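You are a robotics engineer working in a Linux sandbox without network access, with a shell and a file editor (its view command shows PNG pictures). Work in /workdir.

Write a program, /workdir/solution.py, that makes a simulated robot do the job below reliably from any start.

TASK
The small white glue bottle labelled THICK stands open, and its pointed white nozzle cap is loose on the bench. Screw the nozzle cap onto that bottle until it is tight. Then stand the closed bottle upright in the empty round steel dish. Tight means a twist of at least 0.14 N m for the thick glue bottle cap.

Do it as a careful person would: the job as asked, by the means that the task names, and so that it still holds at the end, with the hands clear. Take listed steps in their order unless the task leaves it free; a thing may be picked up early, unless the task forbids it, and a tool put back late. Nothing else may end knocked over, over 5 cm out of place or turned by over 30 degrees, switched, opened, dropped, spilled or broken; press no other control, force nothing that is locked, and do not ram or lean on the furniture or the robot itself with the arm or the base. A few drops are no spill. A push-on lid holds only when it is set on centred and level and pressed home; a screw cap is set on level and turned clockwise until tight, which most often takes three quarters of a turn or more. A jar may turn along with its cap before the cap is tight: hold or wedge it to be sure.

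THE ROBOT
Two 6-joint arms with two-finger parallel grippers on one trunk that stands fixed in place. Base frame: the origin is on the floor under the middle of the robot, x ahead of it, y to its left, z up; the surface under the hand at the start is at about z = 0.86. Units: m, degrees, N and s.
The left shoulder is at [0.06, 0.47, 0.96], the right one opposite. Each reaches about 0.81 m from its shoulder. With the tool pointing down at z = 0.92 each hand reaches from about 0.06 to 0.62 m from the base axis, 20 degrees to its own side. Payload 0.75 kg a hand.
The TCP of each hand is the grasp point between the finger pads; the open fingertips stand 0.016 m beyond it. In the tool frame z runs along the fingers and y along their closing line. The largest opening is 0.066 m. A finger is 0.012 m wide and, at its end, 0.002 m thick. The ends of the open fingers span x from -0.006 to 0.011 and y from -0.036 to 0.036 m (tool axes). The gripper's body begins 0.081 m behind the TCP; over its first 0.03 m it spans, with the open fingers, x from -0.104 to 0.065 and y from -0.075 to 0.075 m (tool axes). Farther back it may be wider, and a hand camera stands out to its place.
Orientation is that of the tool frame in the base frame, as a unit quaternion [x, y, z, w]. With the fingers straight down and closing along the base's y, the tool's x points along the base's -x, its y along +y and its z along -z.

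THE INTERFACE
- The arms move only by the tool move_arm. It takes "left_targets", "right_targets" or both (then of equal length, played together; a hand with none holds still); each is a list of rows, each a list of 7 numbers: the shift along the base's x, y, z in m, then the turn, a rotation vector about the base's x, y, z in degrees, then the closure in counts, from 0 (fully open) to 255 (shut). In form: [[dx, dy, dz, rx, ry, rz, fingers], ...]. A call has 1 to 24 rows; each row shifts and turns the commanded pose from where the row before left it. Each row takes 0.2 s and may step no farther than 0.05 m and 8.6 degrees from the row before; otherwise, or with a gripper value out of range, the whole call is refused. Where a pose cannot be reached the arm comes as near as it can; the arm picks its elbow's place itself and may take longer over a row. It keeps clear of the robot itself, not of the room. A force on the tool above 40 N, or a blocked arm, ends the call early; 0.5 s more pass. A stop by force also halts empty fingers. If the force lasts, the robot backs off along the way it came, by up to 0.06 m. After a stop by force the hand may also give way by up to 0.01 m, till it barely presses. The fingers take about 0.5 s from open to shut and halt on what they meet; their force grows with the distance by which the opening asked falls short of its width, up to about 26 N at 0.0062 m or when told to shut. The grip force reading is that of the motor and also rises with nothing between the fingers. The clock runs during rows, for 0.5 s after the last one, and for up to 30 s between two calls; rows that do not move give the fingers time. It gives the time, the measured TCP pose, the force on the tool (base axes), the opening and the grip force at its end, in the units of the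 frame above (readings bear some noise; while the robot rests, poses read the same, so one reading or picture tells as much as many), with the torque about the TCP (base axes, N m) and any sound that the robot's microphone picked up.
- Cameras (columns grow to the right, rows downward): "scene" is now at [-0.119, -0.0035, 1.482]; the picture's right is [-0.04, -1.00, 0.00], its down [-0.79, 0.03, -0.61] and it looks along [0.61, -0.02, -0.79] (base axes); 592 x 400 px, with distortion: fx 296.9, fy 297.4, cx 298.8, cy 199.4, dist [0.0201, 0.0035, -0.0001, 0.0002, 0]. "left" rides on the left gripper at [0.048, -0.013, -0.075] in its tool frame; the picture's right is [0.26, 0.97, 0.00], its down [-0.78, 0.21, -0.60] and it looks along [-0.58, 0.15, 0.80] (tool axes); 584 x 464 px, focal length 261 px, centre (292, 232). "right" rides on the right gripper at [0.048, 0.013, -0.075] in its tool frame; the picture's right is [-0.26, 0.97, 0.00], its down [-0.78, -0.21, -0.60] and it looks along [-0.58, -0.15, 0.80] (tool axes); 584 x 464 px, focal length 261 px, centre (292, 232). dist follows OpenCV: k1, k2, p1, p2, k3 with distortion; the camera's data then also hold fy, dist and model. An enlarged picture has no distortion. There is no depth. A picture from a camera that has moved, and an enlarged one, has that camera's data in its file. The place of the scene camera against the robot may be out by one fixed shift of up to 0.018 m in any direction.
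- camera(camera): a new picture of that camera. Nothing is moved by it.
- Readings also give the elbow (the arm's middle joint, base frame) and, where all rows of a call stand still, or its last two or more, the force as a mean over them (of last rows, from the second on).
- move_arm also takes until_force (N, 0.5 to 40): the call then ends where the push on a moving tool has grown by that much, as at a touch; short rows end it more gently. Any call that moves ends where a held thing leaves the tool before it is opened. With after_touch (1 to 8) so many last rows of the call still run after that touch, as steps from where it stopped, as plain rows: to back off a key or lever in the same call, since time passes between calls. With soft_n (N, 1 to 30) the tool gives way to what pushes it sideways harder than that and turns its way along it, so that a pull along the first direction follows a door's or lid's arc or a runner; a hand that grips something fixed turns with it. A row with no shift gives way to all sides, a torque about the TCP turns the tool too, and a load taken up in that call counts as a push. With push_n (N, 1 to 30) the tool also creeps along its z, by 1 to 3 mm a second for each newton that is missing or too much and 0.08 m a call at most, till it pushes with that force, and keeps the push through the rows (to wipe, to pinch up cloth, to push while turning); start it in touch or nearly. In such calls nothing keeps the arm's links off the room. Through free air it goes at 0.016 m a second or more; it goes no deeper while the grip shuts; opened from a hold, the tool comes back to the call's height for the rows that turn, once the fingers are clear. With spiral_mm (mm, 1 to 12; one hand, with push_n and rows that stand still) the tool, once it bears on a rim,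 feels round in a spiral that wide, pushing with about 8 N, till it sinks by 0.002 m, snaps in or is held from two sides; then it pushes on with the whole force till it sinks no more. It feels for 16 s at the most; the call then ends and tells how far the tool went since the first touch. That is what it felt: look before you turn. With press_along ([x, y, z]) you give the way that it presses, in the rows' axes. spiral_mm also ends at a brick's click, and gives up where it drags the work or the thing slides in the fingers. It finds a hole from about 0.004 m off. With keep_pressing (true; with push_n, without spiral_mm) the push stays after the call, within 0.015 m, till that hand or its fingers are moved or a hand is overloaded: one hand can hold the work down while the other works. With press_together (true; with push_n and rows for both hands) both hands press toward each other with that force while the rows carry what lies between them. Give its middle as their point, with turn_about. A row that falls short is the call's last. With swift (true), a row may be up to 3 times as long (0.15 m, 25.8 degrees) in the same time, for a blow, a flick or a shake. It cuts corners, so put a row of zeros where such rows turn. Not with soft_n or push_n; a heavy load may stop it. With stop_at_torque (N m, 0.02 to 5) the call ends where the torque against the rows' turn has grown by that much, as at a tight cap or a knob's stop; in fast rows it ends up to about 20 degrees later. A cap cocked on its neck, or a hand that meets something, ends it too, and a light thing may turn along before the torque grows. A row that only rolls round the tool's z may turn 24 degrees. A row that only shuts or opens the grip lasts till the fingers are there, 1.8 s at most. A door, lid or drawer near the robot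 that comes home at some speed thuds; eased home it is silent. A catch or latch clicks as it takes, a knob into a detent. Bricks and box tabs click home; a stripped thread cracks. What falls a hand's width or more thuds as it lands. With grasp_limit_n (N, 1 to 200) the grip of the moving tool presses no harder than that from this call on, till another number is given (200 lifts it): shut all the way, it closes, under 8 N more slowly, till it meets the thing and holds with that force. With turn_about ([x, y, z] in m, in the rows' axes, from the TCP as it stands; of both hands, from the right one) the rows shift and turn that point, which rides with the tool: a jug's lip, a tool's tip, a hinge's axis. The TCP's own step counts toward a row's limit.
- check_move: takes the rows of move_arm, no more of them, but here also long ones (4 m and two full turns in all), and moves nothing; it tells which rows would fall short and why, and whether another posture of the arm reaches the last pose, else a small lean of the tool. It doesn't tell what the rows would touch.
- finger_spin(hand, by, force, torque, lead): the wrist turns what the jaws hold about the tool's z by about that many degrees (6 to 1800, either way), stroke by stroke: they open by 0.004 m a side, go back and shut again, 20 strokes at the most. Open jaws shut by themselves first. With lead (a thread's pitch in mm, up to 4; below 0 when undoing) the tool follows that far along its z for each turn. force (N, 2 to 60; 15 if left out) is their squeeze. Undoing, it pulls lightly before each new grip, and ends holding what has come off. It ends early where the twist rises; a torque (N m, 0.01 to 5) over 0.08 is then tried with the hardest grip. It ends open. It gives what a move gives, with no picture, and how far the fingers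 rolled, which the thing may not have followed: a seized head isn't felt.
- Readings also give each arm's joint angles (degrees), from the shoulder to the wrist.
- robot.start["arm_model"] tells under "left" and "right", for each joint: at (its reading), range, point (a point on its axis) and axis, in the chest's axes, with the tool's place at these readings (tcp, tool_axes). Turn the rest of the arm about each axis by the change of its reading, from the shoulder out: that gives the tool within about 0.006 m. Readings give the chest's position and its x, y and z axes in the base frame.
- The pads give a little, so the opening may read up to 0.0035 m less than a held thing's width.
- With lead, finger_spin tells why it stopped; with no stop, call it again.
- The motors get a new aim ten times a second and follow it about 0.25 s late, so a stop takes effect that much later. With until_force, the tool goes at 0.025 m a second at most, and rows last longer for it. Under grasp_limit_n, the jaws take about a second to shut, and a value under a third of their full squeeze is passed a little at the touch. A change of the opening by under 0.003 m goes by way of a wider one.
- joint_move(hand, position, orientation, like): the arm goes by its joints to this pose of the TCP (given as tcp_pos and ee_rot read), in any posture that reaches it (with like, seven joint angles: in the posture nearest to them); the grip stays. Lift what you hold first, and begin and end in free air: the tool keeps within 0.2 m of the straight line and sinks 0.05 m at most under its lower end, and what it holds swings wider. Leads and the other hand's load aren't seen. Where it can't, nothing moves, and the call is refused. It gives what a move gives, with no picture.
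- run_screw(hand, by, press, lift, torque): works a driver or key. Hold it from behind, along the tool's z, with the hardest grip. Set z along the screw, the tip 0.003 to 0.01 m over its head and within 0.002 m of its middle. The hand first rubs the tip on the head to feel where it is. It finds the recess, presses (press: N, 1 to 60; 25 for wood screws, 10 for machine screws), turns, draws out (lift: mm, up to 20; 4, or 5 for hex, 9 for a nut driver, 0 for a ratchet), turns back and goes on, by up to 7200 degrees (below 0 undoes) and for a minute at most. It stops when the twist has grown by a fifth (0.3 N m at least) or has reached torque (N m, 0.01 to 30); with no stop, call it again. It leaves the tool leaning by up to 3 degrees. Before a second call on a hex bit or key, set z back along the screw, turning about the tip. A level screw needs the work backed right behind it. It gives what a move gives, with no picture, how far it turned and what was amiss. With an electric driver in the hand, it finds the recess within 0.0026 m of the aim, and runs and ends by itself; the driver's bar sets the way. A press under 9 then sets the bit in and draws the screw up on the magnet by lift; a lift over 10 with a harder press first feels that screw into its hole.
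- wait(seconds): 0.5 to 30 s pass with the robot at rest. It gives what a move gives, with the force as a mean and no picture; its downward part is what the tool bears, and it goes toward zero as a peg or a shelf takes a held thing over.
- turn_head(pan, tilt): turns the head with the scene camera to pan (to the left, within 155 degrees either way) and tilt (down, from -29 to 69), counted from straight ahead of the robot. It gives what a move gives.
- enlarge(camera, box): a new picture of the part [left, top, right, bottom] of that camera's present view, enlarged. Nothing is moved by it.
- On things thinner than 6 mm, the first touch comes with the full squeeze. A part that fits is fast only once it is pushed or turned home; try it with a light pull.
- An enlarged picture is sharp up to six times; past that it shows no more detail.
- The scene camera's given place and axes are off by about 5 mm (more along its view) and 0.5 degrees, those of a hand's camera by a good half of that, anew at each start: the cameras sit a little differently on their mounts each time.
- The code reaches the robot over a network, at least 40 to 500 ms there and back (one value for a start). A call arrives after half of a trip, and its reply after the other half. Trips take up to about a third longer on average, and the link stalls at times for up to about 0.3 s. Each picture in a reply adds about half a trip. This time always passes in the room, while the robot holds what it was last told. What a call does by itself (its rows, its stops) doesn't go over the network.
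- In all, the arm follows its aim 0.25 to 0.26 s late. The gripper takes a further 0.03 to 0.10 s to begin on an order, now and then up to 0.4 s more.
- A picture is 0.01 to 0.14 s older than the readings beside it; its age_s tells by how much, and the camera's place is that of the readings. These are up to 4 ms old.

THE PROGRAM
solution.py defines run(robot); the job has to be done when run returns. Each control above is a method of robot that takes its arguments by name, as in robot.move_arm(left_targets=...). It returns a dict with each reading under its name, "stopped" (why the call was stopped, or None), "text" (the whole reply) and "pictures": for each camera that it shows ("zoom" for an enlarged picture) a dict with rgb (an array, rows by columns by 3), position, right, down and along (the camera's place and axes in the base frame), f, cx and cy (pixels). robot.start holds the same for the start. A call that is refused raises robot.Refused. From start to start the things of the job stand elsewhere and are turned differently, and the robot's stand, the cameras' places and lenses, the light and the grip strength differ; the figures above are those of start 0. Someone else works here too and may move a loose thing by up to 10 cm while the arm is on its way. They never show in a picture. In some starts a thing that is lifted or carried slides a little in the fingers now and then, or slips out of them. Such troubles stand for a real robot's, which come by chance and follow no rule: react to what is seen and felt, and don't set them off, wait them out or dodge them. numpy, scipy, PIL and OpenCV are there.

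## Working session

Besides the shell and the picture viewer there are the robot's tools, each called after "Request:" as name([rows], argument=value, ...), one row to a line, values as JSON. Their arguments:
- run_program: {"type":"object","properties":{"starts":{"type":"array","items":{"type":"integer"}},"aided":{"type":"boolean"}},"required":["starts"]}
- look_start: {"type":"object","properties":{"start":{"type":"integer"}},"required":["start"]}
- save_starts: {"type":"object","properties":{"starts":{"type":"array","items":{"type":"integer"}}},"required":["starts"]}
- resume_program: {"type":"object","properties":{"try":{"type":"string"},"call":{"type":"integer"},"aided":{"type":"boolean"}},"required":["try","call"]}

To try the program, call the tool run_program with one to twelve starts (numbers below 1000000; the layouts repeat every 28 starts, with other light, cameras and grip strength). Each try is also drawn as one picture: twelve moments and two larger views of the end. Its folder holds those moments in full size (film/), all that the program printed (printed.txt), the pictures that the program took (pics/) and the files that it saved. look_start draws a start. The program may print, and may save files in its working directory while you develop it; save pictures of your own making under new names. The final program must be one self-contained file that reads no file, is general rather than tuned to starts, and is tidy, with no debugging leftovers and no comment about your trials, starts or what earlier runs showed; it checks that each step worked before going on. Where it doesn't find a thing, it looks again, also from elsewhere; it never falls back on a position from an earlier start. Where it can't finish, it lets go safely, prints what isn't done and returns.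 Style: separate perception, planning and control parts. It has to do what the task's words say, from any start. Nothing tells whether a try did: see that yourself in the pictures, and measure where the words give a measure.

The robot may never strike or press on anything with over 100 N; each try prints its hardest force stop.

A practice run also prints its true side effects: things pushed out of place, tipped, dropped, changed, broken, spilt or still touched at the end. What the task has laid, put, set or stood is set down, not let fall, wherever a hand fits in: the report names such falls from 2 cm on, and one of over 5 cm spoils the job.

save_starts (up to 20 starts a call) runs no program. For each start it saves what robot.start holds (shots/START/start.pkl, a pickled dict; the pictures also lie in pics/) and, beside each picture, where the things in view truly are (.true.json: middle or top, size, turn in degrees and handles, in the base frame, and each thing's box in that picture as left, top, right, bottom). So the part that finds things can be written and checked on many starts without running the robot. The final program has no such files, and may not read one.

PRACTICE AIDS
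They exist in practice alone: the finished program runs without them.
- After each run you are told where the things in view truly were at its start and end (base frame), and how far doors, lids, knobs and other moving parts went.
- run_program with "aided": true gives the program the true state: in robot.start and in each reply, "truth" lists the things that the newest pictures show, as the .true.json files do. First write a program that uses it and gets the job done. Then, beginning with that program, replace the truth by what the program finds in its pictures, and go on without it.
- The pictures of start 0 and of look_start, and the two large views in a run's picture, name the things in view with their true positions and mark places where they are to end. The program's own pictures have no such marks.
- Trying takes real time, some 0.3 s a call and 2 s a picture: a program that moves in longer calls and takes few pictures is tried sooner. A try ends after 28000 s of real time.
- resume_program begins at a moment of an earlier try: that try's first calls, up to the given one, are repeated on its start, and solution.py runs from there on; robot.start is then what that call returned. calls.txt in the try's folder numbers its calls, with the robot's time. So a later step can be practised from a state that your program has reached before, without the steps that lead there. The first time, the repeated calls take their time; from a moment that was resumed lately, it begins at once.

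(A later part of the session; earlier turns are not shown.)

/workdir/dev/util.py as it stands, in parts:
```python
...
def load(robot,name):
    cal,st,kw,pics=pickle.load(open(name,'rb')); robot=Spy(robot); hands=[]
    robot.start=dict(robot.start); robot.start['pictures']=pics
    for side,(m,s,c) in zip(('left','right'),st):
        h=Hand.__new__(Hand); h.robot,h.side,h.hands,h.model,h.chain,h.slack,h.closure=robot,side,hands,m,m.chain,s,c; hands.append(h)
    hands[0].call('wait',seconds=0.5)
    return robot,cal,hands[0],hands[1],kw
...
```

```bash
cd /workdir && cat src/b_perc.py
```

```text
# ======================================================================================
# Perception: fitting shapes to pictures
# ======================================================================================

class View:
    """An undistorted picture with the pose of its camera."""

    def __init__(self, picture, eye=None, axes=None):
        self.image = picture["rgb"].astype(np.float32)
        self.size = np.array(self.image.shape[1::-1])
        self.f = float(picture["f"])
        self.centre = np.array([picture["cx"], picture["cy"]]) - 0.5
        self.eye, self.axes = (eye, axes) if eye is not None else camera_pose(picture)
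        self.screens = []
        self._slopes = {}

    def project(self, points):
        local = (points - self.eye) @ self.axes
        return self.centre + self.f * local[..., :2] / np.maximum(local[..., 2:], 1e-3)

    def sample(self, pixels, image=None):
        pixels = pixels.astype(np.float32)
        return cv2.remap(self.image if image is None else image, pixels[..., 0], pixels[..., 1],
                         cv2.INTER_LINEAR, borderMode=cv2.BORDER_REPLICATE)

    def shows(self, points):
        """Which points lie in the picture and not behind a screen (a convex hull)."""
        pixels = self.project(points)
        shown = ((pixels > 2) & (pixels < self.size - 3)).all(axis=1)
        for planes in self.screens:
            at_eye = planes[:, :3] @ self.eye + planes[:, 3] - 0.0005
            rate = (points - self.eye) @ planes[:, :3].T
            crossing = -at_eye / np.where(np.abs(rate) < 1e-12, 1e-12, rate)
            enter = np.where(rate < 0, crossing, 0).max(axis=1)
            leave = np.where(rate >= 0, crossing, 1).min(axis=1)
            shown &= enter > np.minimum(leave, 1)
        return shown

    def normals(self, points, tangents):
        pixels = self.project(points)
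        along = self.project(points + 1e-4 * tangents) - pixels
        along /= np.linalg.norm(along, axis=1)[:, None] + 1e-12
        return pixels, np.c_[along[:, 1], -along[:, 0]]

    def motion_rows(self, points, normals, pivot):
        """How far each point moves along its normal (px) per shift and per turn about a pivot."""
        local = (points - self.eye) @ self.axes
        depth = local[:, 2:]
        rate = self.f * np.c_[normals / depth, -(normals * local[:, :2]).sum(axis=1)[:, None] / depth ** 2]
        rate = rate @ self.axes.T
        return np.c_[rate, np.cross(points - pivot, rate)]

    def nearest_edges(self, pixels, normals, reach):
        """Distance along each normal to the likeliest edge, and a weight for its strength."""
        offsets = np.arange(-reach - 1, reach + 1.01, 0.5)
        line = pixels[:, None] + offsets[None, :, None] * normals[:, None]
        aside = np.c_[-normals[:, 1], normals[:, 0]][:, None]
        colour = sum(self.sample(line + s * aside) for s in (-1.5, 0, 1.5)) / 3
        ahead, behind, offsets = colour[:, 4:], colour[:, :-4], offsets[2:-2]
        change = (ahead - behind) / (cv2.blur((ahead + behind) / 2, (9, 1)) + 12)
        strength = np.hypot(change.mean(axis=2), 1.5 * (change[..., 2] - change[..., 0]))
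        left, mid, right = strength[:, :-2], strength[:, 1:-1], strength[:, 2:]
        offsets = offsets[1:-1]
        merit = np.sqrt(mid) * np.exp(-0.5 * (offsets / (0.8 * reach)) ** 2) * ((mid >= left) & (mid > right))
        best = np.arange(len(pixels)), merit.argmax(axis=1)
        found = merit[best] > 0
        fine = 0.25 * (left[best] - right[best]) / np.minimum(left[best] - 2 * mid[best] + right[best], -1e-6)
        return offsets[best[1]] + fine * found, np.clip((mid[best] - 0.03) / 0.12, 0, 1) * found

    def line_match(self, pixels, normals, blur):
        """For each row of pixels, how well edges across the normals run through them (-1 to 1)."""
        if blur not in self._slopes:
            soft = cv2.GaussianBlur(self.image, (0, 0), blur)
            level = cv2.GaussianBlur(self.image, (0, 0), blur + 2) + 12
            slopes = [cv2.Sobel(soft, cv2.CV_32F, *d) * (blur * 2.5 / 8) / level for d in ((1, 0), (0, 1))]
            self._slopes[blur] = np.dstack([c for s in slopes
                                            for c in (s.mean(axis=2), 1.5 * (s[..., 2] - s[..., 0]))])
        g = self.sample(pixels, self._slopes[blur])
        nx, ny = normals.astype(np.float32).T
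        across = (g[..., 0] * nx + g[..., 2] * ny) ** 2 + (g[..., 1] * nx + g[..., 3] * ny) ** 2
        total = (g ** 2).sum(axis=-1)
        return ((2 * across - total) / (total + 0.12 ** 2)).mean(axis=-1)


def camera_pose(picture):
    axes = np.column_stack([picture["right"], picture["down"], picture["along"]])
    return np.array(picture["position"], float), Rotation.from_matrix(axes).as_matrix()


def best_shift(view, points, tangents, shifts, blur):
    """The shift with which a set of lines matches the picture best, and that match."""
    pixels, normals = view.normals(points, tangents)
    middle = points.mean(axis=0)
    moved = view.project(middle + shifts) - view.project(middle)
    match = np.concatenate([view.line_match(pixels + moved[i:i + 5000, None], normals, blur)
                            for i in range(0, len(moved), 5000)])
    return float(match.max()), shifts[match.argmax()]


def coarse_shift(view, lines_at, middle, span, depth, blur=2.5):
    """Search across and along the line of sight; lines_at(shift) gives the lines to match."""
    distance = np.linalg.norm(middle - view.eye)
    frame = frame_about(unit(middle - view.eye), view.axes[:, 0])
    steps = np.arange(-span, span, 1.5 * blur * distance / view.f)
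    across = np.stack(np.meshgrid(steps, steps), axis=-1).reshape(-1, 2) @ frame[:, :2].T
    layers = int(depth / distance / 0.04)
    results = [(-1.0, np.zeros(3))]
    for deeper in np.outer(np.arange(-layers, layers + 1) * 0.04 * distance, frame[:, 2]):
        points, tangents = lines_at(deeper)
        if len(points) >= 10:
            match, shift = best_shift(view, points, tangents, across, blur)
            results.append((match, deeper + shift))
    return max(results, key=lambda result: result[0])[1]


def robust_step(rows, offsets, weights, reach, prior, wanted):
    """The motion that brings lines onto their edges, with stray edges weighed down."""
    step = np.zeros(rows.shape[1])
    for i in range(6):
        scale = max(0.5, 0.5 * reach * 0.75 ** i)
        w = weights / (1 + ((offsets - rows @ step) / scale) ** 2) ** 2 / (4 * scale ** 2)
        step = np.linalg.solve(rows.T @ (w[:, None] * rows) + np.diag(prior),
                               rows.T @ (w * offsets) + prior * wanted)
    return step, float(np.mean(np.sqrt(weights) * (np.abs(offsets - rows @ step) < 1.2)))


def visible_edges(view, solid, pose, step=0.0008):
    points, tangents = solid.edges(pose.foot, pose.axis, view.eye, step)
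    shown = view.shows(points)
    return points[shown], tangents[shown]


def refine_pose(view, solid, pose, reaches=(12, 10, 8, 6, 4, 3, 3, 2, 2), tilt_sd=0.1):
    """Fit a solid's pose to the picture; also gives the share of its lines that lie on edges."""
    first_axis, quality = pose.axis, 0.0
    for reach in reaches:
        points, tangents = visible_edges(view, solid, pose)
        if len(points) < 25:
            return pose, 0.0
        pixels, normals = view.normals(points, tangents)
        offsets, weights = view.nearest_edges(pixels, normals, reach)
        middle = pose.at(solid.anchor)
        step, quality = robust_step(view.motion_rows(points, normals, middle), offsets, weights, reach,
                                    np.repeat([1e3, tilt_sd ** -2], 3),
                                    np.r_[0, 0, 0, np.cross(pose.axis, first_axis)])
        axis = unit(turn(step[3:]) @ pose.axis)
        pose = Pose(middle + step[:3] - solid.anchor * axis, axis)
    return pose, quality


def fit_pose(view, solid, guess, span, depth):
    """Find a solid within `span` across and `depth` along the line of sight from a guess."""
    shift = coarse_shift(view, lambda s: visible_edges(view, solid, Pose(guess.foot + s, guess.axis), 0.002),
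                         guess.at(solid.anchor), span, depth)
    return refine_pose(view, solid, Pose(guess.foot + shift, guess.axis))


def fit_fingertips(view, opening):
    """In a view given in the tool's axes: how far the fingers seem shifted, and the fit's quality."""
    lines = np.vstack(on_both_fingers(FINGER_LINES, opening))
    t = np.linspace(0.06, 0.94, 14)[:, None]
    points = np.vstack([a + t * (b - a) for a, b in lines])
    tangents = np.repeat([unit(b - a) for a, b in lines], len(t), axis=0)
    shift = coarse_shift(view, lambda s: (points + s, tangents), points.mean(axis=0), 0.011, 0.012)
    quality = 0.0
    for reach in (8, 6, 4, 3, 2):
        pixels, normals = view.normals(points + shift, tangents)
        offsets, weights = view.nearest_edges(pixels, normals, reach)
        rows = view.motion_rows(points + shift, normals, view.eye)[:, :3]
        step, quality = robust_step(rows, offsets, weights * view.shows(points + shift), reach,
                                    np.full(3, 1e3), np.zeros(3))
        shift = shift + step
    return shift, quality


# ======================================================================================
# Perception: calibration of the arms against things that stand on the bench
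# ======================================================================================

class ArmModel:
    """Turns read joint angles into true poses: the joints' offsets and the camera's seat."""

    PRIOR_SD = np.r_[np.radians([1.5, 0.7, 0.7, 4, 1.5, 4]), [0.003] * 3, np.radians([0.3] * 3)]

    def __init__(self, side, start):
        self.chain = Chain(start["arm_model"][side], np.array(start["chest position"]))
        mirror = 1 if side == "left" else -1
        self.seat = np.array([0.0482, -0.0128 * mirror, -0.0747])
        self.seat_axes = frame_about(unit(np.array([-0.577, 0.1527 * mirror, 0.8023])),
                                     np.array([0.256 * mirror, 0.9667, 0.0]))
        self.errors = np.zeros(12)
        self.finger_shift = None

    @property
    def offsets(self):
        return self.errors[:6]

    def camera_in_tool(self):
        return self.seat + self.errors[6:9], turn(self.errors[9:]) @ self.seat_axes

    def camera(self, q):
        position, axes, _ = self.chain.forward(q + self.offsets)
        eye, view_axes = self.camera_in_tool()
        return position + axes @ eye, axes @ view_axes

    def joints_of(self, picture, seed):
        """The joint readings at the moment of a hand camera's picture."""
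        eye, view_axes = camera_pose(picture)
        axes = view_axes @ self.seat_axes.T
        return self.chain.inverse(eye - axes @ self.seat, axes, seed)[0]


@dataclass
class Sighting:
    """An upright solid as one hand's camera saw it; sightings with one mark are of one place."""
    model: ArmModel
    q: np.ndarray
    solid: Solid
    pose: Pose
    mark: int


class Calibration:
    """Least squares over all sightings for both arms' errors, the bench's height and the marks."""

    def __init__(self, models):
        self.models, self.sightings, self.marks = list(models), [], []
        self.rise, self.cost = 0.0, 0.0

    def _sighting_rows(self, sighting, columns):
        model, solid = sighting.model, sighting.solid
        tcp, axes, jacobian = model.chain.forward(sighting.q + model.offsets)
        eye, view_axes = model.camera(sighting.q)
        pose = sighting.pose.out_of(eye, view_axes)
        point = pose.at(solid.anchor)
        rows = np.zeros((5, columns))
        arm, mark = 12 * self.models.index(model), 25 + 2 * sighting.mark
        rows[:3, arm:arm + 12] = np.c_[jacobian[:3] - skew(point - tcp) @ jacobian[3:], axes,
                                       -skew(point - eye) @ axes]
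        rows[3:, arm:arm + 12] = (-skew(pose.axis) @ np.c_[jacobian[3:], np.zeros((3, 3)), axes])[:2]
        rows[2, 24] = rows[0, mark] = rows[1, mark + 1] = -1
        error = np.r_[point - on_bench(self.marks[sighting.mark], solid.anchor + self.rise), pose.axis[:2]]
        distance = np.linalg.norm(point - eye)
        sd = np.array([0.0003, 0.0003, 0.0004 + 0.0005 * distance ** 2 / solid.height])
        weight = np.zeros((5, 5))
        weight[:3, :3] = frame_about(unit(point - eye), UP).T / sd[:, None]
        weight[3:, 3:] = np.eye(2) / (0.002 + 0.0012 * distance / solid.height)
        return weight @ rows, weight @ error

    def _prior_rows(self, columns):
        rows, errors = [np.eye(1, columns, 24) / 0.002], [[self.rise / 0.002]]
        for i, model in enumerate(self.models):
            rows.append(np.eye(12, columns, 12 * i) / model.PRIOR_SD[:, None])
            errors.append(model.errors / model.PRIOR_SD)
            if model.finger_shift is not None:
                lever = np.array([0.004, 0, 0.008]) - model.seat
                block = np.zeros((3, columns))
                block[:, 12 * i + 6:12 * i + 12] = np.c_[np.eye(3), -skew(lever)]
                rows.append(block / 0.0003)
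                errors.append((block[:, 12 * i:12 * i + 12] @ model.errors + model.finger_shift) / 0.0003)
        return rows, errors

    def solve(self):
        columns = 25 + 2 * len(self.marks)
        for _ in range(6):
            rows, errors = self._prior_rows(columns)
            self.cost = float(sum(np.sum(np.square(e)) for e in errors))
            for sighting in self.sightings:
                block, error = self._sighting_rows(sighting, columns)
                self.cost += float(error @ error)
                damping = (1 + (error / 4) ** 2) ** -0.25
                rows.append(block * damping[:, None])
                errors.append(error * damping)
            step = -np.linalg.lstsq(np.vstack(rows), np.concatenate(errors), rcond=None)[0]
            for i, model in enumerate(self.models):
                model.errors += step[12 * i:12 * i + 12]
            self.rise += step[24]
            self.marks = [mark + shift for mark, shift in zip(self.marks, step[25:].reshape(-1, 2))]

    def add(self, model, q, solid, pose, mark):
        """Take in a sighting (pose in the camera's axes) and give its mark: `mark` if the thing
        can still be at that place, a new one if it has moved, None if it isn't upright on the bench."""
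        cost = self.cost
        for candidate in ([] if mark is None else [mark]) + [len(self.marks)]:
            saved = [m.errors.copy() for m in self.models], list(self.marks), self.rise
            if candidate == len(self.marks):
                self.marks.append(pose.out_of(*model.camera(q)).at(solid.anchor)[:2])
            self.sightings.append(Sighting(model, q, solid, pose, candidate))
            self.solve()
            if self.cost - cost < 45:
                return candidate
            self.sightings.pop()
            errors, self.marks, self.rise = saved
            for m, e in zip(self.models, errors):
                m.errors = e
        self.cost = cost
        return None

    def place(self, mark):
        return on_bench(self.marks[mark], self.rise)
```

```bash
cd /workdir && cat src/c_ctrl.py; cat dev/util.py; cat dev/build.py
```

```text
# ======================================================================================
# Control
# ======================================================================================

class Hand:
    """One arm, moved in true (calibrated) poses, with the joints' stiction allowed for."""

    # How far each joint's command runs ahead of the joint before it moves.
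    DEAD_BAND = np.radians([0.14, 1.0, 0.25, 0.22, 0.25, 0.22])
    NIMBLE = np.array([1.0, 0.1, 1.0, 0.05, 1.0, 0.0])

    def __init__(self, robot, side, hands):
        self.robot, self.side, self.hands = robot, side, hands
        self.model = ArmModel(side, robot.start)
        self.chain = self.model.chain
        self.slack = np.zeros(6)
        self.closure = 0
        hands.append(self)
        self.read(robot.start)

    def read(self, reply):
        value = {key[len(self.side) + 1:]: v for key, v in reply.items() if key.startswith(self.side + "_")}
        self.q = self.chain.inverse(np.array(value["tcp_pos"]), Rotation.from_quat(value["ee_rot"]).as_matrix(),
                                    np.radians(value["joint angles"])[self.chain.index])[0]
        self.width = value["width"]
        self.force = np.array(value.get("mean force", value["force"]))
        self.moment = np.array(value["moment"])

    def call(self, control, **arguments):
        reply = getattr(self.robot, control)(**arguments)
        for hand in self.hands:
            hand.read(reply)
        return reply

    @property
    def pose(self):
        return self.chain.forward(self.q + self.model.offsets)[:2]

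    def bearing(self, point):
        """Heading from the shoulder to a point, in degrees."""
        dx, dy = point[:2] - self.chain.shoulder[:2]
        return np.degrees(np.arctan2(dy, dx))

    def _row(self, before, after):
        return [*map(float, after[0] - before[0]),
                *map(float, np.degrees(turn_vector(after[1] @ before[1].T))), self.closure]

    def follow(self, joint_path, rest=1, **options):
        """Play a path of read joint angles, one row for each. Gives why it stopped early, or None."""
        q, rows, slacks = self.q, [], []
        slack = self.slack
        before = self.chain.forward(q + self.DEAD_BAND * slack)
        for target in joint_path:
            slack = np.where(np.abs(target - q) > 0.0005, np.sign(target - q), slack)
            after = self.chain.forward(target + self.DEAD_BAND * slack)
            rows.append(self._row(before, after))
            slacks.append(slack)
            q, before = target, after
        rows += [self._row(before, before)] * rest
        slacks += [slack] * rest
        for i in range(0, len(rows), 24):
            reply = self.call("move_arm", **{self.side + "_targets": rows[i:i + 24]}, **options)
            self.slack = slacks[i:i + 24][-1]
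            if reply["stopped"]:
                return reply["stopped"]
        return None

    def line(self, position, axes, step=0.025, angle=5.0):
        """Read joint angles along the straight way to a true pose."""
        start, start_axes = self.pose
        rotation = turn_vector(axes @ start_axes.T)
        count = int(np.ceil(max(np.linalg.norm(position - start) / step,
                                np.degrees(np.linalg.norm(rotation)) / angle, 1)))
        q, path = self.q + self.model.offsets, []
        for t in np.arange(1, count + 1) / count:
            q, error = self.chain.inverse(start + t * (position - start), turn(t * rotation) @ start_axes, q)
            if error > 0.004:
                raise Failure(f"a pose is out of the {self.side} hand's reach")
            path.append(q - self.model.offsets)
        return path

    def move(self, position, axes=None, step=0.025, **options):
        return self.follow(self.line(position, self.pose[1] if axes is None else axes, step), **options)

    def point(self, spot):
        """Where a spot given in the tool's axes is."""
        position, axes = self.pose
        return position + axes @ spot

    def nudge(self, shift, spot):
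        """Shift a spot of the tool a little, by the joints that stick least."""
        _, axes, jacobian = self.chain.forward(self.q + self.model.offsets)
        rate = (jacobian[:3] - skew(axes @ spot) @ jacobian[3:]) * self.NIMBLE
        step = self.NIMBLE * (rate.T @ np.linalg.solve(rate @ rate.T + 1e-5 * np.eye(3), shift))
        before, after = self.chain.forward(self.q), self.chain.forward(self.q + step)
        return self.call("move_arm", **{self.side + "_targets": [self._row(before, after), self._row(after, after)]})

    def roll(self, degrees, step=8.0, rest=1, **options):
        """Roll the tool about its own z."""
        count = int(np.ceil(abs(degrees) / step))
        axis = self.chain.forward(self.q)[1][:, 2]
        rows = [[0, 0, 0, *map(float, axis * degrees / count), self.closure]] * count
        rows += [[0] * 6 + [self.closure]] * rest
        return self.call("move_arm", **{self.side + "_targets": rows}, **options)

    def set_opening(self, opening, rest=3, **options):
        self.closure = int(round(255 * (1 - opening / FULL_OPENING)))
        return self.follow([], rest=rest, **options)

    def picture(self, point, radius):
        """An enlarged picture round a point, and the joint readings when it was taken."""
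        lens = self.robot.start["pictures"][self.side]
        box = zoom_box(lens, *self.model.camera(self.q), point, radius)
        picture = self.robot.enlarge(camera=self.side, box=box)["pictures"]["zoom"]
        self.q_seen = self.model.joints_of(picture, self.q)
        return picture

    def view(self, point, radius):
        view = View(self.picture(point, radius), *self.model.camera(self.q_seen))
        for hand in self.hands:
            position, axes = hand.pose
            view.screens += [ConvexHull(position + finger @ axes.T).equations
                             for finger in on_both_fingers(FINGER_HULL, hand.width)]
        return view


def zoom_box(lens, eye, axes, point, radius):
    """The part of a camera's picture that shows a ball round a point."""
    height, width = lens["rgb"].shape[:2]
    local = (point - eye) @ axes
    depth = max(local[2], 0.02)
    share = np.clip(2 * lens["f"] * radius * np.linalg.norm(local) / depth ** 2 / height, 1 / 6, 1)
    half = share * np.array([width, height]) / 2
    middle = np.clip([lens["cx"], lens["cy"]] + lens["f"] * local[:2] / depth, half, [width, height] - half)
    return [int(round(v)) for v in (*(middle - half), *(middle + half))]
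import sys,pickle
sys.path.insert(0,'/workdir/dev')
from core import *
import core
np.set_printoptions(precision=2,suppress=True,linewidth=200)
BOT,CAPN,DISHN='thick glue bottle','thick glue bottle cap','steel screw dish'
class Spy:
    def __init__(s,robot): s._r=robot; s.start=robot.start; s.Refused=robot.Refused; s.truth={}; s.last=robot.start; s.n=0; s._t(robot.start)
    def _t(s,r):
        for t in r.get('truth') or []: s.truth[t['name']]=t
    def __getattr__(s,k):
        if k.startswith('_'): raise AttributeError(k)
        def f(**kw):
            r=getattr(s._r,k)(**kw); s._t(r); s.last=r; s.n+=1; return r
        return f
    def T(s,n): t=s.truth[n]; return f"{t['centre']} yaw {t['yaw']} tilt {t['tilt']} z {t['foot_top_z']}"
    def foot(s,n): return on_bench(s.truth[n]['centre'])
def extra(r):
    return ' | '.join(l for l in r['text'].split('\n') if not l.startswith(('left_','right_','chest','head','time','left joints','right joints')))
NV=[0]
def draw(view,items,name=None):
    im=cv2.resize((255*(view.image[...,::-1]/255.)**0.7).astype(np.uint8),None,fx=1.5,fy=1.5,interpolation=cv2.INTER_CUBIC)
    for solid,pose in items:
        P,T=visible_edges(view,solid,pose)
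        if len(P)<3: continue
        uv,n=view.normals(P,T); off,w=view.nearest_edges(uv,n,3)
        for p,r,ww in zip(uv,off,w): cv2.circle(im,tuple(((p+.5)*1.5-.5).round().astype(int)),1,(0,255,0) if abs(r)<1.2 and ww>.2 else (0,0,255),-1)
    NV[0]+=1; cv2.imwrite(f'v{NV[0]:02d}_{name}.jpg',im)
def sight(cal,H,solid,guess,mark,span=0.015,name=''):
    v=H.view(guess+UP*solid.height/2,solid.height*0.5+span)
    pose,q=fit_pose(v,solid,Pose(guess,UP),span,min(span,0.02)); draw(v,[(solid,pose)],solid.name)
    c0=cal.cost
    m=cal.add(H.model,H.q_seen,solid,pose.within(v.eye,v.axes),mark) if q>0.5 else None
    print(H.robot.n,'sight',H.side,solid.name,'q %.2f'%q,(pose.foot-guess)*1000,np.degrees(pose.axis[:2]),'mark',m,'dcost %.1f'%(cal.cost-c0))
    return m
def fingers(cal,H):
    H.set_opening(0.045,rest=4); p,R=H.pose
    pic=H.picture(p+R@[0.004,0,0.008],0.033); sh,q=fit_fingertips(View(pic,H.model.seat,H.model.seat_axes),FULL_OPENING*(1-H.closure/255))
    print('fingers',H.side,sh*1000,q); H.model.finger_shift=sh; cal.solve()
def settle(H,p,R,tol=0.0007,ztol=0.002,tries=8,point=np.zeros(3),verbose=True):
    for i in range(tries):
        p1,R1=H.pose; e=(p+R@point)-(p1+R1@point)
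        if verbose: print('   settle',i,e*1000,np.degrees(turn_vector(R@R1.T)))
        if np.hypot(*e[:2])<tol and abs(e[2])<ztol: return True
        H.move(p,R)
    return False
def held(H,solid,guess,span=0.006,name='held'):
    g=guess.out_of(*H.pose); v=H.view(g.at(solid.height/2),solid.height*0.5+span)
    pose,q=fit_pose(v,solid,g,span,span); draw(v,[(solid,pose)],name)
    t=pose.within(*H.chain.forward(H.q_seen+H.model.offsets)[:2])
    print(H.robot.n,name,'q %.2f'%q,'foot',t.foot*1000,'axis',np.degrees(t.axis[:2]),'width %.1f'%(H.width*1000)); return t
def save(name,cal,hands,**kw):
    st=[(h.model,h.slack,h.closure) for h in hands]; pickle.dump((cal,st,kw,hands[0].robot.start['pictures']),open(name,'wb'))
def load(robot,name):
    cal,st,kw,pics=pickle.load(open(name,'rb')); robot=Spy(robot); hands=[]
    robot.start=dict(robot.start); robot.start['pictures']=pics
    for side,(m,s,c) in zip(('left','right'),st):
        h=Hand.__new__(Hand); h.robot,h.side,h.hands,h.model,h.chain,h.slack,h.closure=robot,side,hands,m,m.chain,s,c; hands.append(h)
    hands[0].call('wait',seconds=0.5)
    return robot,cal,hands[0],hands[1],kw
def show(robot,R,tag,cam=True):
    p,A=R.pose
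    s=f"{tag} n{robot.n} t{robot.last.get('time')} tcp {p*1000} q6 {np.degrees(R.q[5]):.0f} F {R.force} Mz {R.moment@R.chain.forward(R.q)[1][:,2]:.3f} w {R.width*1000:.1f} | {extra(robot.last)}"
    if cam: robot.camera(camera=R.side)
    print(s); print('     cap',robot.T(CAPN),' bot',robot.T(BOT))
def both(H,t,b,name='both'):
    v=H.view(b+UP*0.055,0.05); P,A,_=H.chain.forward(H.q_seen+H.model.offsets)
    c,qc=refine_pose(v,CAP,t.out_of(P,A),tilt_sd=0.003)
    a=np.linspace(0,6.28,24)[:,None]; F=frame_about(c.axis,np.array([1.,0,0])); ring=0.009*(np.cos(a)*F[:,0]+np.sin(a)*F[:,1])
    draw(v,[(CAP,c)],name+'c')
    v.screens.append(ConvexHull(np.vstack([c.at(0)+ring,c.at(0.015)+ring])).equations)
    bb,qb=fit_pose(v,BOTTLE,Pose(b,UP),0.005,0.004); draw(v,[(BOTTLE,bb)],name+'b')
    t2=c.within(P,A)
    print('   cap-neck',(c.foot-bb.at(0.0575))*1000,'tilts',np.degrees(c.axis[:2]),np.degrees(bb.axis[:2]),'q %.2f %.2f'%(qc,qb),'inhand',t2.foot*1000,'b moved',(bb.foot-b)*1000)
    return t2,bb
import glob
src=''.join(open(f).read() for f in sorted(glob.glob('/workdir/src/*.py')))
open('/workdir/dev/core.py','w').write(src)
```

```bash
cd /workdir && cat solution.py; ls runs; ls runs/022_start28; cat dev/t7.py dev/t8.py dev/mont.py
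```

```text
import sys; sys.path.insert(0,'/workdir/dev')
from util import *
def run(robot):
    robot=Spy(robot); hands=[]; L=Hand(robot,'left',hands); R=Hand(robot,'right',hands)
    for H,s in((L,1),(R,-1)):
        q=np.radians([-15*s,-15,105,0,88,0]); n=int(np.abs(q-H.q).max()/0.08)+1
        H.follow([H.q+(q-H.q)*(i+1)/n for i in range(n)]); print(H.pose[0],np.degrees(H.q))
    robot.turn_head(pan=0,tilt=50)
    pic=robot.camera(camera='scene')['pictures']['scene']; tiles=[]
    for y in(-0.22,0.05,0.32):
        tiles.append(robot.enlarge(camera='scene',box=zoom_box(pic,*camera_pose(pic),np.array([0.40,y,0.88]),0.16))['pictures']['zoom'])
    pickle.dump((pic,tiles,robot.truth),open('survey.pkl','wb'))
002_start1
003_start4
004_start7
005_start9
006_start9
007_start13
007_start7
007_start9
008_start16
009_start13
009_start7
009_start9
010_start16
011_start16
012_start16
012_start7
013_start16
013_start7
014_start16
015_start16
016_start16
017_start16
018_start16
019_start16
020_start16
021_start16
022_start28
022_start29
022_start30
022_start31
022_start33
022_start34
022_start39
022_start42
022_start47
calls.txt
film
film.png
pics
printed.txt
solution.py
survey.pkl
import sys,pickle; sys.path.insert(0,'/workdir/dev')
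from util import *
st=pickle.load(open('/workdir/shots/16/start.pkl','rb'))
C={s:Chain(st['arm_model'][s],np.array(st['chest position'])) for s in('left','right')}
print(np.degrees(C['left'].limits).T, C['left'].shoulder)
def ik(s,p,A):
    ch=C[s]; w=p-0.2*A[:,2]; b=np.arctan2(*(w-ch.shoulder)[1::-1])
    q,e=ch.inverse(p,A,np.r_[b,np.radians([20,80,0,50,0])]); return np.degrees(q),e
for x in(0.33,0.38,0.43):
  res=[]
  for y in np.arange(-0.1,0.11,0.05):
    for hr in(50,60,70,80,90):
      for pr in(40,45,50,55,60):
        A=tool_axes(hr,pr); M=np.array([x,y,0.95]); qr,er=ik('right',M,A); a=-A[:,2]
        for hl in(-50,-60,-70,-80,-90):
            d=yaw(hl)[:,0]; pl=np.arctan2(d@a,a[2]); z=d*np.cos(pl)-UP*np.sin(pl); B=np.column_stack([-a,np.cross(z,-a),z])
            ql,el=ik('left',M-a*0.044,B)
            if max(er,el)<1e-3 and qr[2]>25 and ql[2]>25: res.append((min(qr[4],ql[4])-0.1*max(abs(qr[3]),abs(ql[3])),y,hr,pr,hl,np.degrees(pl),qr,ql))
  res.sort(key=lambda r:-r[0])
  for r in res[:5]: print(x,np.round(r[:6],2),r[6].round(),r[7].round())
import sys,pickle; sys.path.insert(0,'/workdir/dev')
from util import *
from scipy.optimize import least_squares
ims,n,models=pickle.load(open('/tmp/ims.pkl','rb'))
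V=[]
for k,(r,model) in enumerate(zip(['013_start16','013_start7'],models)):
    _,log=pickle.load(open(f'/workdir/runs/{r}/views.pkl','rb'))
    for o in log:
        if o['name']==DISHN:
            v=View(o['pic'],*model.camera(o['q'])); V.append((v,k,on_bench(o['c'],model.rise)))
a=np.linspace(0,2*np.pi,120,endpoint=False); D=np.c_[np.cos(a),np.sin(a),0*a]; T=np.c_[-np.sin(a),np.cos(a),0*a]
def pts(x,c): return np.vstack([c+D*x[2*i]/1000+UP*x[2*i+1]/1000 for i in range(3)]),np.vstack([T]*3)
x=np.array([44,17,41.3,18,29,2.]); cs=[]
for v,k,c in V:
    g=np.arange(-.015,.015,.001); S=np.array([(i,j,0) for i in g for j in g]); cs.append(c+best_shift(v,*pts(x,c),S,2.0)[1])
x=np.r_[x,np.zeros(2*len(V))]
for reach in(6,5,4,3,3,2,2):
    obs=[]
    for i,(v,k,c) in enumerate(V):
        P,Tn=pts(x,cs[i]+np.r_[x[6+2*i:8+2*i],0]/1000); uv,nn=v.normals(P,Tn); off,w=v.nearest_edges(uv,nn,reach); obs.append((uv+off[:,None]*nn,nn,w*v.shows(P)))
    def res(x): return np.concatenate([((v.project(pts(x,cs[i]+np.r_[x[6+2*i:8+2*i],0]/1000)[0])-obs[i][0])*obs[i][1]).sum(1)*obs[i][2] for i,(v,k,c) in enumerate(V)])
    s=least_squares(res,x,loss='cauchy',f_scale=reach/3,max_nfev=8); x=s.x
print(x[:6],np.mean(abs(s.fun)<1)); print(np.array([(cs[i]-V[i][2])[:2]*1000+x[6+2*i:8+2*i] for i in range(len(V))]).ravel())
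import sys
from PIL import Image, ImageDraw
def mont(files,out,cols=3,scale=1.0,crop=None):
    ims=[Image.open(f).convert('RGB') for f in files]
    if crop: ims=[i.crop(crop) for i in ims]
    ims=[i.resize((int(i.width*scale),int(i.height*scale)),Image.LANCZOS) for i in ims]
    w=max(i.width for i in ims);h=max(i.height for i in ims)
    rows=(len(ims)+cols-1)//cols
    W=Image.new('RGB',(w*min(cols,len(ims)),h*rows))
    for k,(i,f) in enumerate(zip(ims,files)):
        d=ImageDraw.Draw(i); d.text((3,3),'/'.join(f.replace('/pics','').split('/')[-2:]),fill=(255,255,0))
        W.paste(i,((k%cols)*w,(k//cols)*h))
    W.save(out)
if __name__=='__main__':
    mont(sys.argv[4:],sys.argv[1],int(sys.argv[2]),float(sys.argv[3]))
```

```bash
cd /workdir && python3 -c "
import pickle,json,numpy as np
d=pickle.load(open('shots/0/start.pkl','rb'))
print(d.keys())
print(json.dumps(d['arm_model'],default=str)[:2500])
print({k:(v if k!='rgb' else v.shape) for k,v in d['pictures']['scene'].items()})
s=pickle.load(open('runs/022_start28/survey.pkl','rb'))
print({k:(v if k!='rgb' else v.shape) for k,v in s[0].items()})
print({k:(v if k!='rgb' else v.shape) for k,v in s[1][0].items()})
print(s[2])
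"

```

```text
dict_keys(['stopped', 'text', 'time', 'left_tcp_pos', 'left_ee_rot', 'left_force', 'left_moment', 'left_width', 'left_grasp_force', 'left_joint angles', 'left_elbow', 'right_tcp_pos', 'right_ee_rot', 'right_force', 'right_moment', 'right_width', 'right_grasp_force', 'right_joint angles', 'right_elbow', 'chest position', 'chest axes', 'head pan, tilt', 'pictures', 'arm_model'])
{"left": {"at": [61.15, 22.0, 0.0, 58.03, 0.01, 100.72, 61.13], "range": [[-175.0, 175.0], [-104.0, 70.0], [0.0, 0.0], [2.0, 178.0], [-175.0, 175.0], [-105.0, 126.0], [-175.0, 175.0]], "point": [[0.06, 0.47, -0.048], [0.06, 0.47, 0.0], [0.06, 0.47, 0.0], [0.1409, 0.3232, 0.2558], [0.2359, 0.1507, 0.2905], [0.2834, 0.0644, 0.3078], [0.2827, 0.0656, 0.2031]], "axis": [[0.0, 0.0, -1.0], [0.8759, 0.4825, 0.0], [0.0, 0.0, 0.0], [0.8759, 0.4825, 0.0], [-0.4752, 0.8627, -0.1732], [0.8759, 0.4825, -0.0001], [0.0064, -0.0113, 0.9999]], "slides": [false, false, false, false, false, false, false], "tcp": [0.2822, 0.0667, 0.1081], "tool_axes": [[-1.0, -0.0004, 0.0056], [-0.0003, 0.9999, 0.0113], [-0.0056, 0.0113, -0.9999]]}, "right": {"at": [49.03, -1.05, 0.0, 77.68, 0.15, 103.88, 49.0], "range": [[-175.0, 175.0], [-104.0, 70.0], [0.0, 0.0], [2.0, 178.0], [-175.0, 175.0], [-105.0, 126.0], [-175.0, 175.0]], "point": [[0.06, -0.47, -0.0481], [0.06, -0.47, 0.0], [0.06, -0.47, 0.0], [0.0954, -0.4292, 0.301], [0.223, -0.2823, 0.3473], [0.2868, -0.2088, 0.3704], [0.286, -0.2093, 0.2656]], "axis": [[0.0, 0.0, 1.0], [-0.755, 0.6557, 0.0], [0.0, 0.0, 0.0], [-0.755, 0.6557, 0.0], [0.6379, 0.7346, 0.2311], [-0.7554, 0.6552, 0.0026], [-0.0079, -0.0051, -1.0]], "slides": [false, false, false, false, false, false, false], "tcp": [0.2853, -0.2098, 0.1706], "tool_axes": [[-1.0, -0.0002, 0.0071], [-0.0003, 1.0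, -0.0051], [-0.0071, -0.0051, -1.0]]}}
{'position': array([-0.119 , -0.0035,  1.482 ]), 'right': array([-0.0392, -0.9992,  0.    ]), 'down': array([-0.7906,  0.031 , -0.6115]), 'along': array([ 0.611 , -0.024 , -0.7913]), 'f': 296.9, 'cx': 298.8, 'cy': 199.4, 'fy': 297.4, 'dist': array([ 0.0201,  0.0035, -0.0001,  0.0002,  0.    ]), 'model': 'radial', 'age_s': 0.033, 'rgb': (400, 592, 3)}
{'position': array([-0.1161, -0.    ,  1.4857]), 'right': array([ 3.e-04, -1.e+00,  0.e+00]), 'down': array([-7.653e-01, -2.000e-04, -6.437e-01]), 'along': array([ 6.437e-01,  2.000e-04, -7.653e-01]), 'f': 249.7, 'cx': 298.8, 'cy': 199.4, 'fy': 250.1, 'dist': array([ 0.0201,  0.0035, -0.0001,  0.0002,  0.    ]), 'model': 'radial', 'age_s': 0.032, 'rgb': (400, 592, 3)}
{'position': array([-0.1161, -0.    ,  1.4857]), 'right': array([ 3.e-04, -1.e+00,  0.e+00]), 'down': array([-7.653e-01, -2.000e-04, -6.437e-01]), 'along': array([ 6.437e-01,  2.000e-04, -7.653e-01]), 'f': 960.3, 'cx': 32.0, 'cy': 204.6, 'age_s': 0.02, 'rgb': (399, 592, 3)}
{'thick glue bottle': {'name': 'thick glue bottle', 'centre': [0.504, -0.012, 0.889], 'size': [0.031, 0.031, 0.058], 'yaw': -3.0, 'tilt': 0, 'foot_top_z': [0.86, 0.918]}, 'screw dish': {'name': 'screw dish', 'top': [0.405, -0.066, 0.862], 'size': [0.042, 0.042], 'yaw': -66.0}, 'steel screw dish': {'name': 'steel screw dish', 'centre': [0.405, -0.066, 0.869], 'size': [0.088, 0.088, 0.018], 'yaw': -66.0, 'tilt': 0, 'foot_top_z': [0.86, 0.878]}, 'thick glue bottle cap': {'name': 'thick glue bottle cap', 'centre': [0.4, -0.18, 0.881], 'size': [0.018, 0.018, 0.043], 'yaw': -90.0, 'tilt': 0, 'foot_top_z': [0.86, 0.903]}, 'green battery': {'name': 'green battery', 'centre': [0.56, -0.185, 0.887], 'size': [0.026, 0.017, 0.048], 'yaw': -90.0, 'tilt': 0, 'foot_top_z':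 [0.863, 0.911]}, 'pickup selector switch': {'name': 'pickup selector switch', 'centre': [0.65, 0.266, 0.967], 'handles': [[0.65, 0.266, 0.969]], 'moves': 'turns', 'axis': [0.99, 0.0, 0.1], 'pivot': [0.652, 0.266, 0.952], 'now': -0.0, 'shut_open': [-22.0, 22.0]}, 'black spare pickup': {'name': 'black spare pickup', 'centre': [0.59, -0.26, 0.873], 'size': [0.115, 0.05, 0.02], 'yaw': -90.0, 'tilt': 0, 'foot_top_z': [0.863, 0.883]}, 'bass thumbwheel': {'name': 'bass thumbwheel', 'centre': [0.711, 0.062, 0.971], 'handles': [[0.711, 0.062, 0.971]], 'moves': 'turns', 'axis': [0.0, 0.0, 1.0], 'pivot': [0.711, 0.062, 0.969], 'now': 0.0, 'shut_open': [0.0, 360.0]}, 'felt oil pad': {'name': 'felt oil pad', 'centre': [0.585, 0.63, 0.877], 'size': [0.052, 0.032, 0.028], 'yaw': -90.0, 'tilt': 0, 'foot_top_z': [0.863, 0.891]}, 'guitar bridge': {'name': 'guitar bridge', 'centre': [0.595, 0.435, 0.869], 'size': [0.013, 0.09, 0.013], 'yaw': -10.0, 'tilt': 0, 'foot_top_z': [0.863, 0.876]}, 'old toothbrush': {'name': 'old toothbrush', 'centre': [0.665, 0.53, 0.871], 'size': [0.19, 0.015, 0.017], 'yaw': -88.0, 'tilt': 0, 'foot_top_z': [0.863, 0.88], 'handles': [[0.664, 0.568, 0.867]]}, 'green buffing compound bar': {'name': 'green buffing compound bar', 'centre': [0.653, 0.382, 0.871], 'size': [0.064, 0.029, 0.016], 'yaw': -84.0, 'tilt': 0, 'foot_top_z': [0.863, 0.879]}, 'soldering iron': {'name': 'soldering iron', 'centre': [0.691, -0.385, 0.904], 'size': [0.196, 0.021, 0.021], 'yaw': 0.0, 'tilt': 0, 'foot_top_z': [0.894, 0.915]}, 'soldering iron stand': {'name': 'soldering iron stand', 'centre': [0.68, -0.385, 0.889], 'size': [0.064, 0.15, 0.052], 'yaw': -90.0, 'tilt': 0, 'foot_top_z': [0.863, 0.915]}, 'soldering iron cord': {'name': 'soldering iron cord', 'centre': [0.66, -0.525, 0.868],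 'corners': [[0.813, -0.497, 0.865], [0.561, -0.389, 0.891], [0.558, -0.602, 0.865], [0.748, -0.642, 0.881]], 'top_z': 0.904}, 'black test probe': {'name': 'black test probe', 'centre': [0.715, -0.308, 0.868], 'size': [0.118, 0.013, 0.011], 'yaw': 180.0, 'tilt': 0, 'foot_top_z': [0.862, 0.874]}, 'bone nut blank': {'name': 'bone nut blank', 'centre': [0.635, 0.745, 0.866], 'size': [0.054, 0.011, 0.007], 'yaw': -82.0, 'tilt': 0, 'foot_top_z': [0.863, 0.87]}, 'oil dish': {'name': 'oil dish', 'centre': [0.595, 0.83, 0.874], 'size': [0.086, 0.086, 0.022], 'yaw': -90.0, 'tilt': 0, 'foot_top_z': [0.863, 0.885]}, 'pickup screw': {'name': 'pickup screw', 'centre': [0.56, 0.442, 0.865], 'size': [0.017, 0.005, 0.005], 'yaw': -90.0, 'tilt': 5, 'foot_top_z': [0.862, 0.868]}}
```

```bash
cd /workdir && cat > dev/t9.py <<'E'
import pickle,cv2,numpy as np,glob
rows=[]
for s in (28,29,30,31):
    pic,tiles,truth=pickle.load(open(f'/workdir/runs/022_start{s}/survey.pkl','rb'))
    rows.append(np.hstack([cv2.resize(p['rgb'],(480,324),interpolation=cv2.INTER_AREA) for p in [pic]+tiles[::-1]]))
cv2.imwrite('/tmp/m.png',np.vstack(rows)[...,::-1])
E
python3 dev/t9.py
```

```text
(no output)
```

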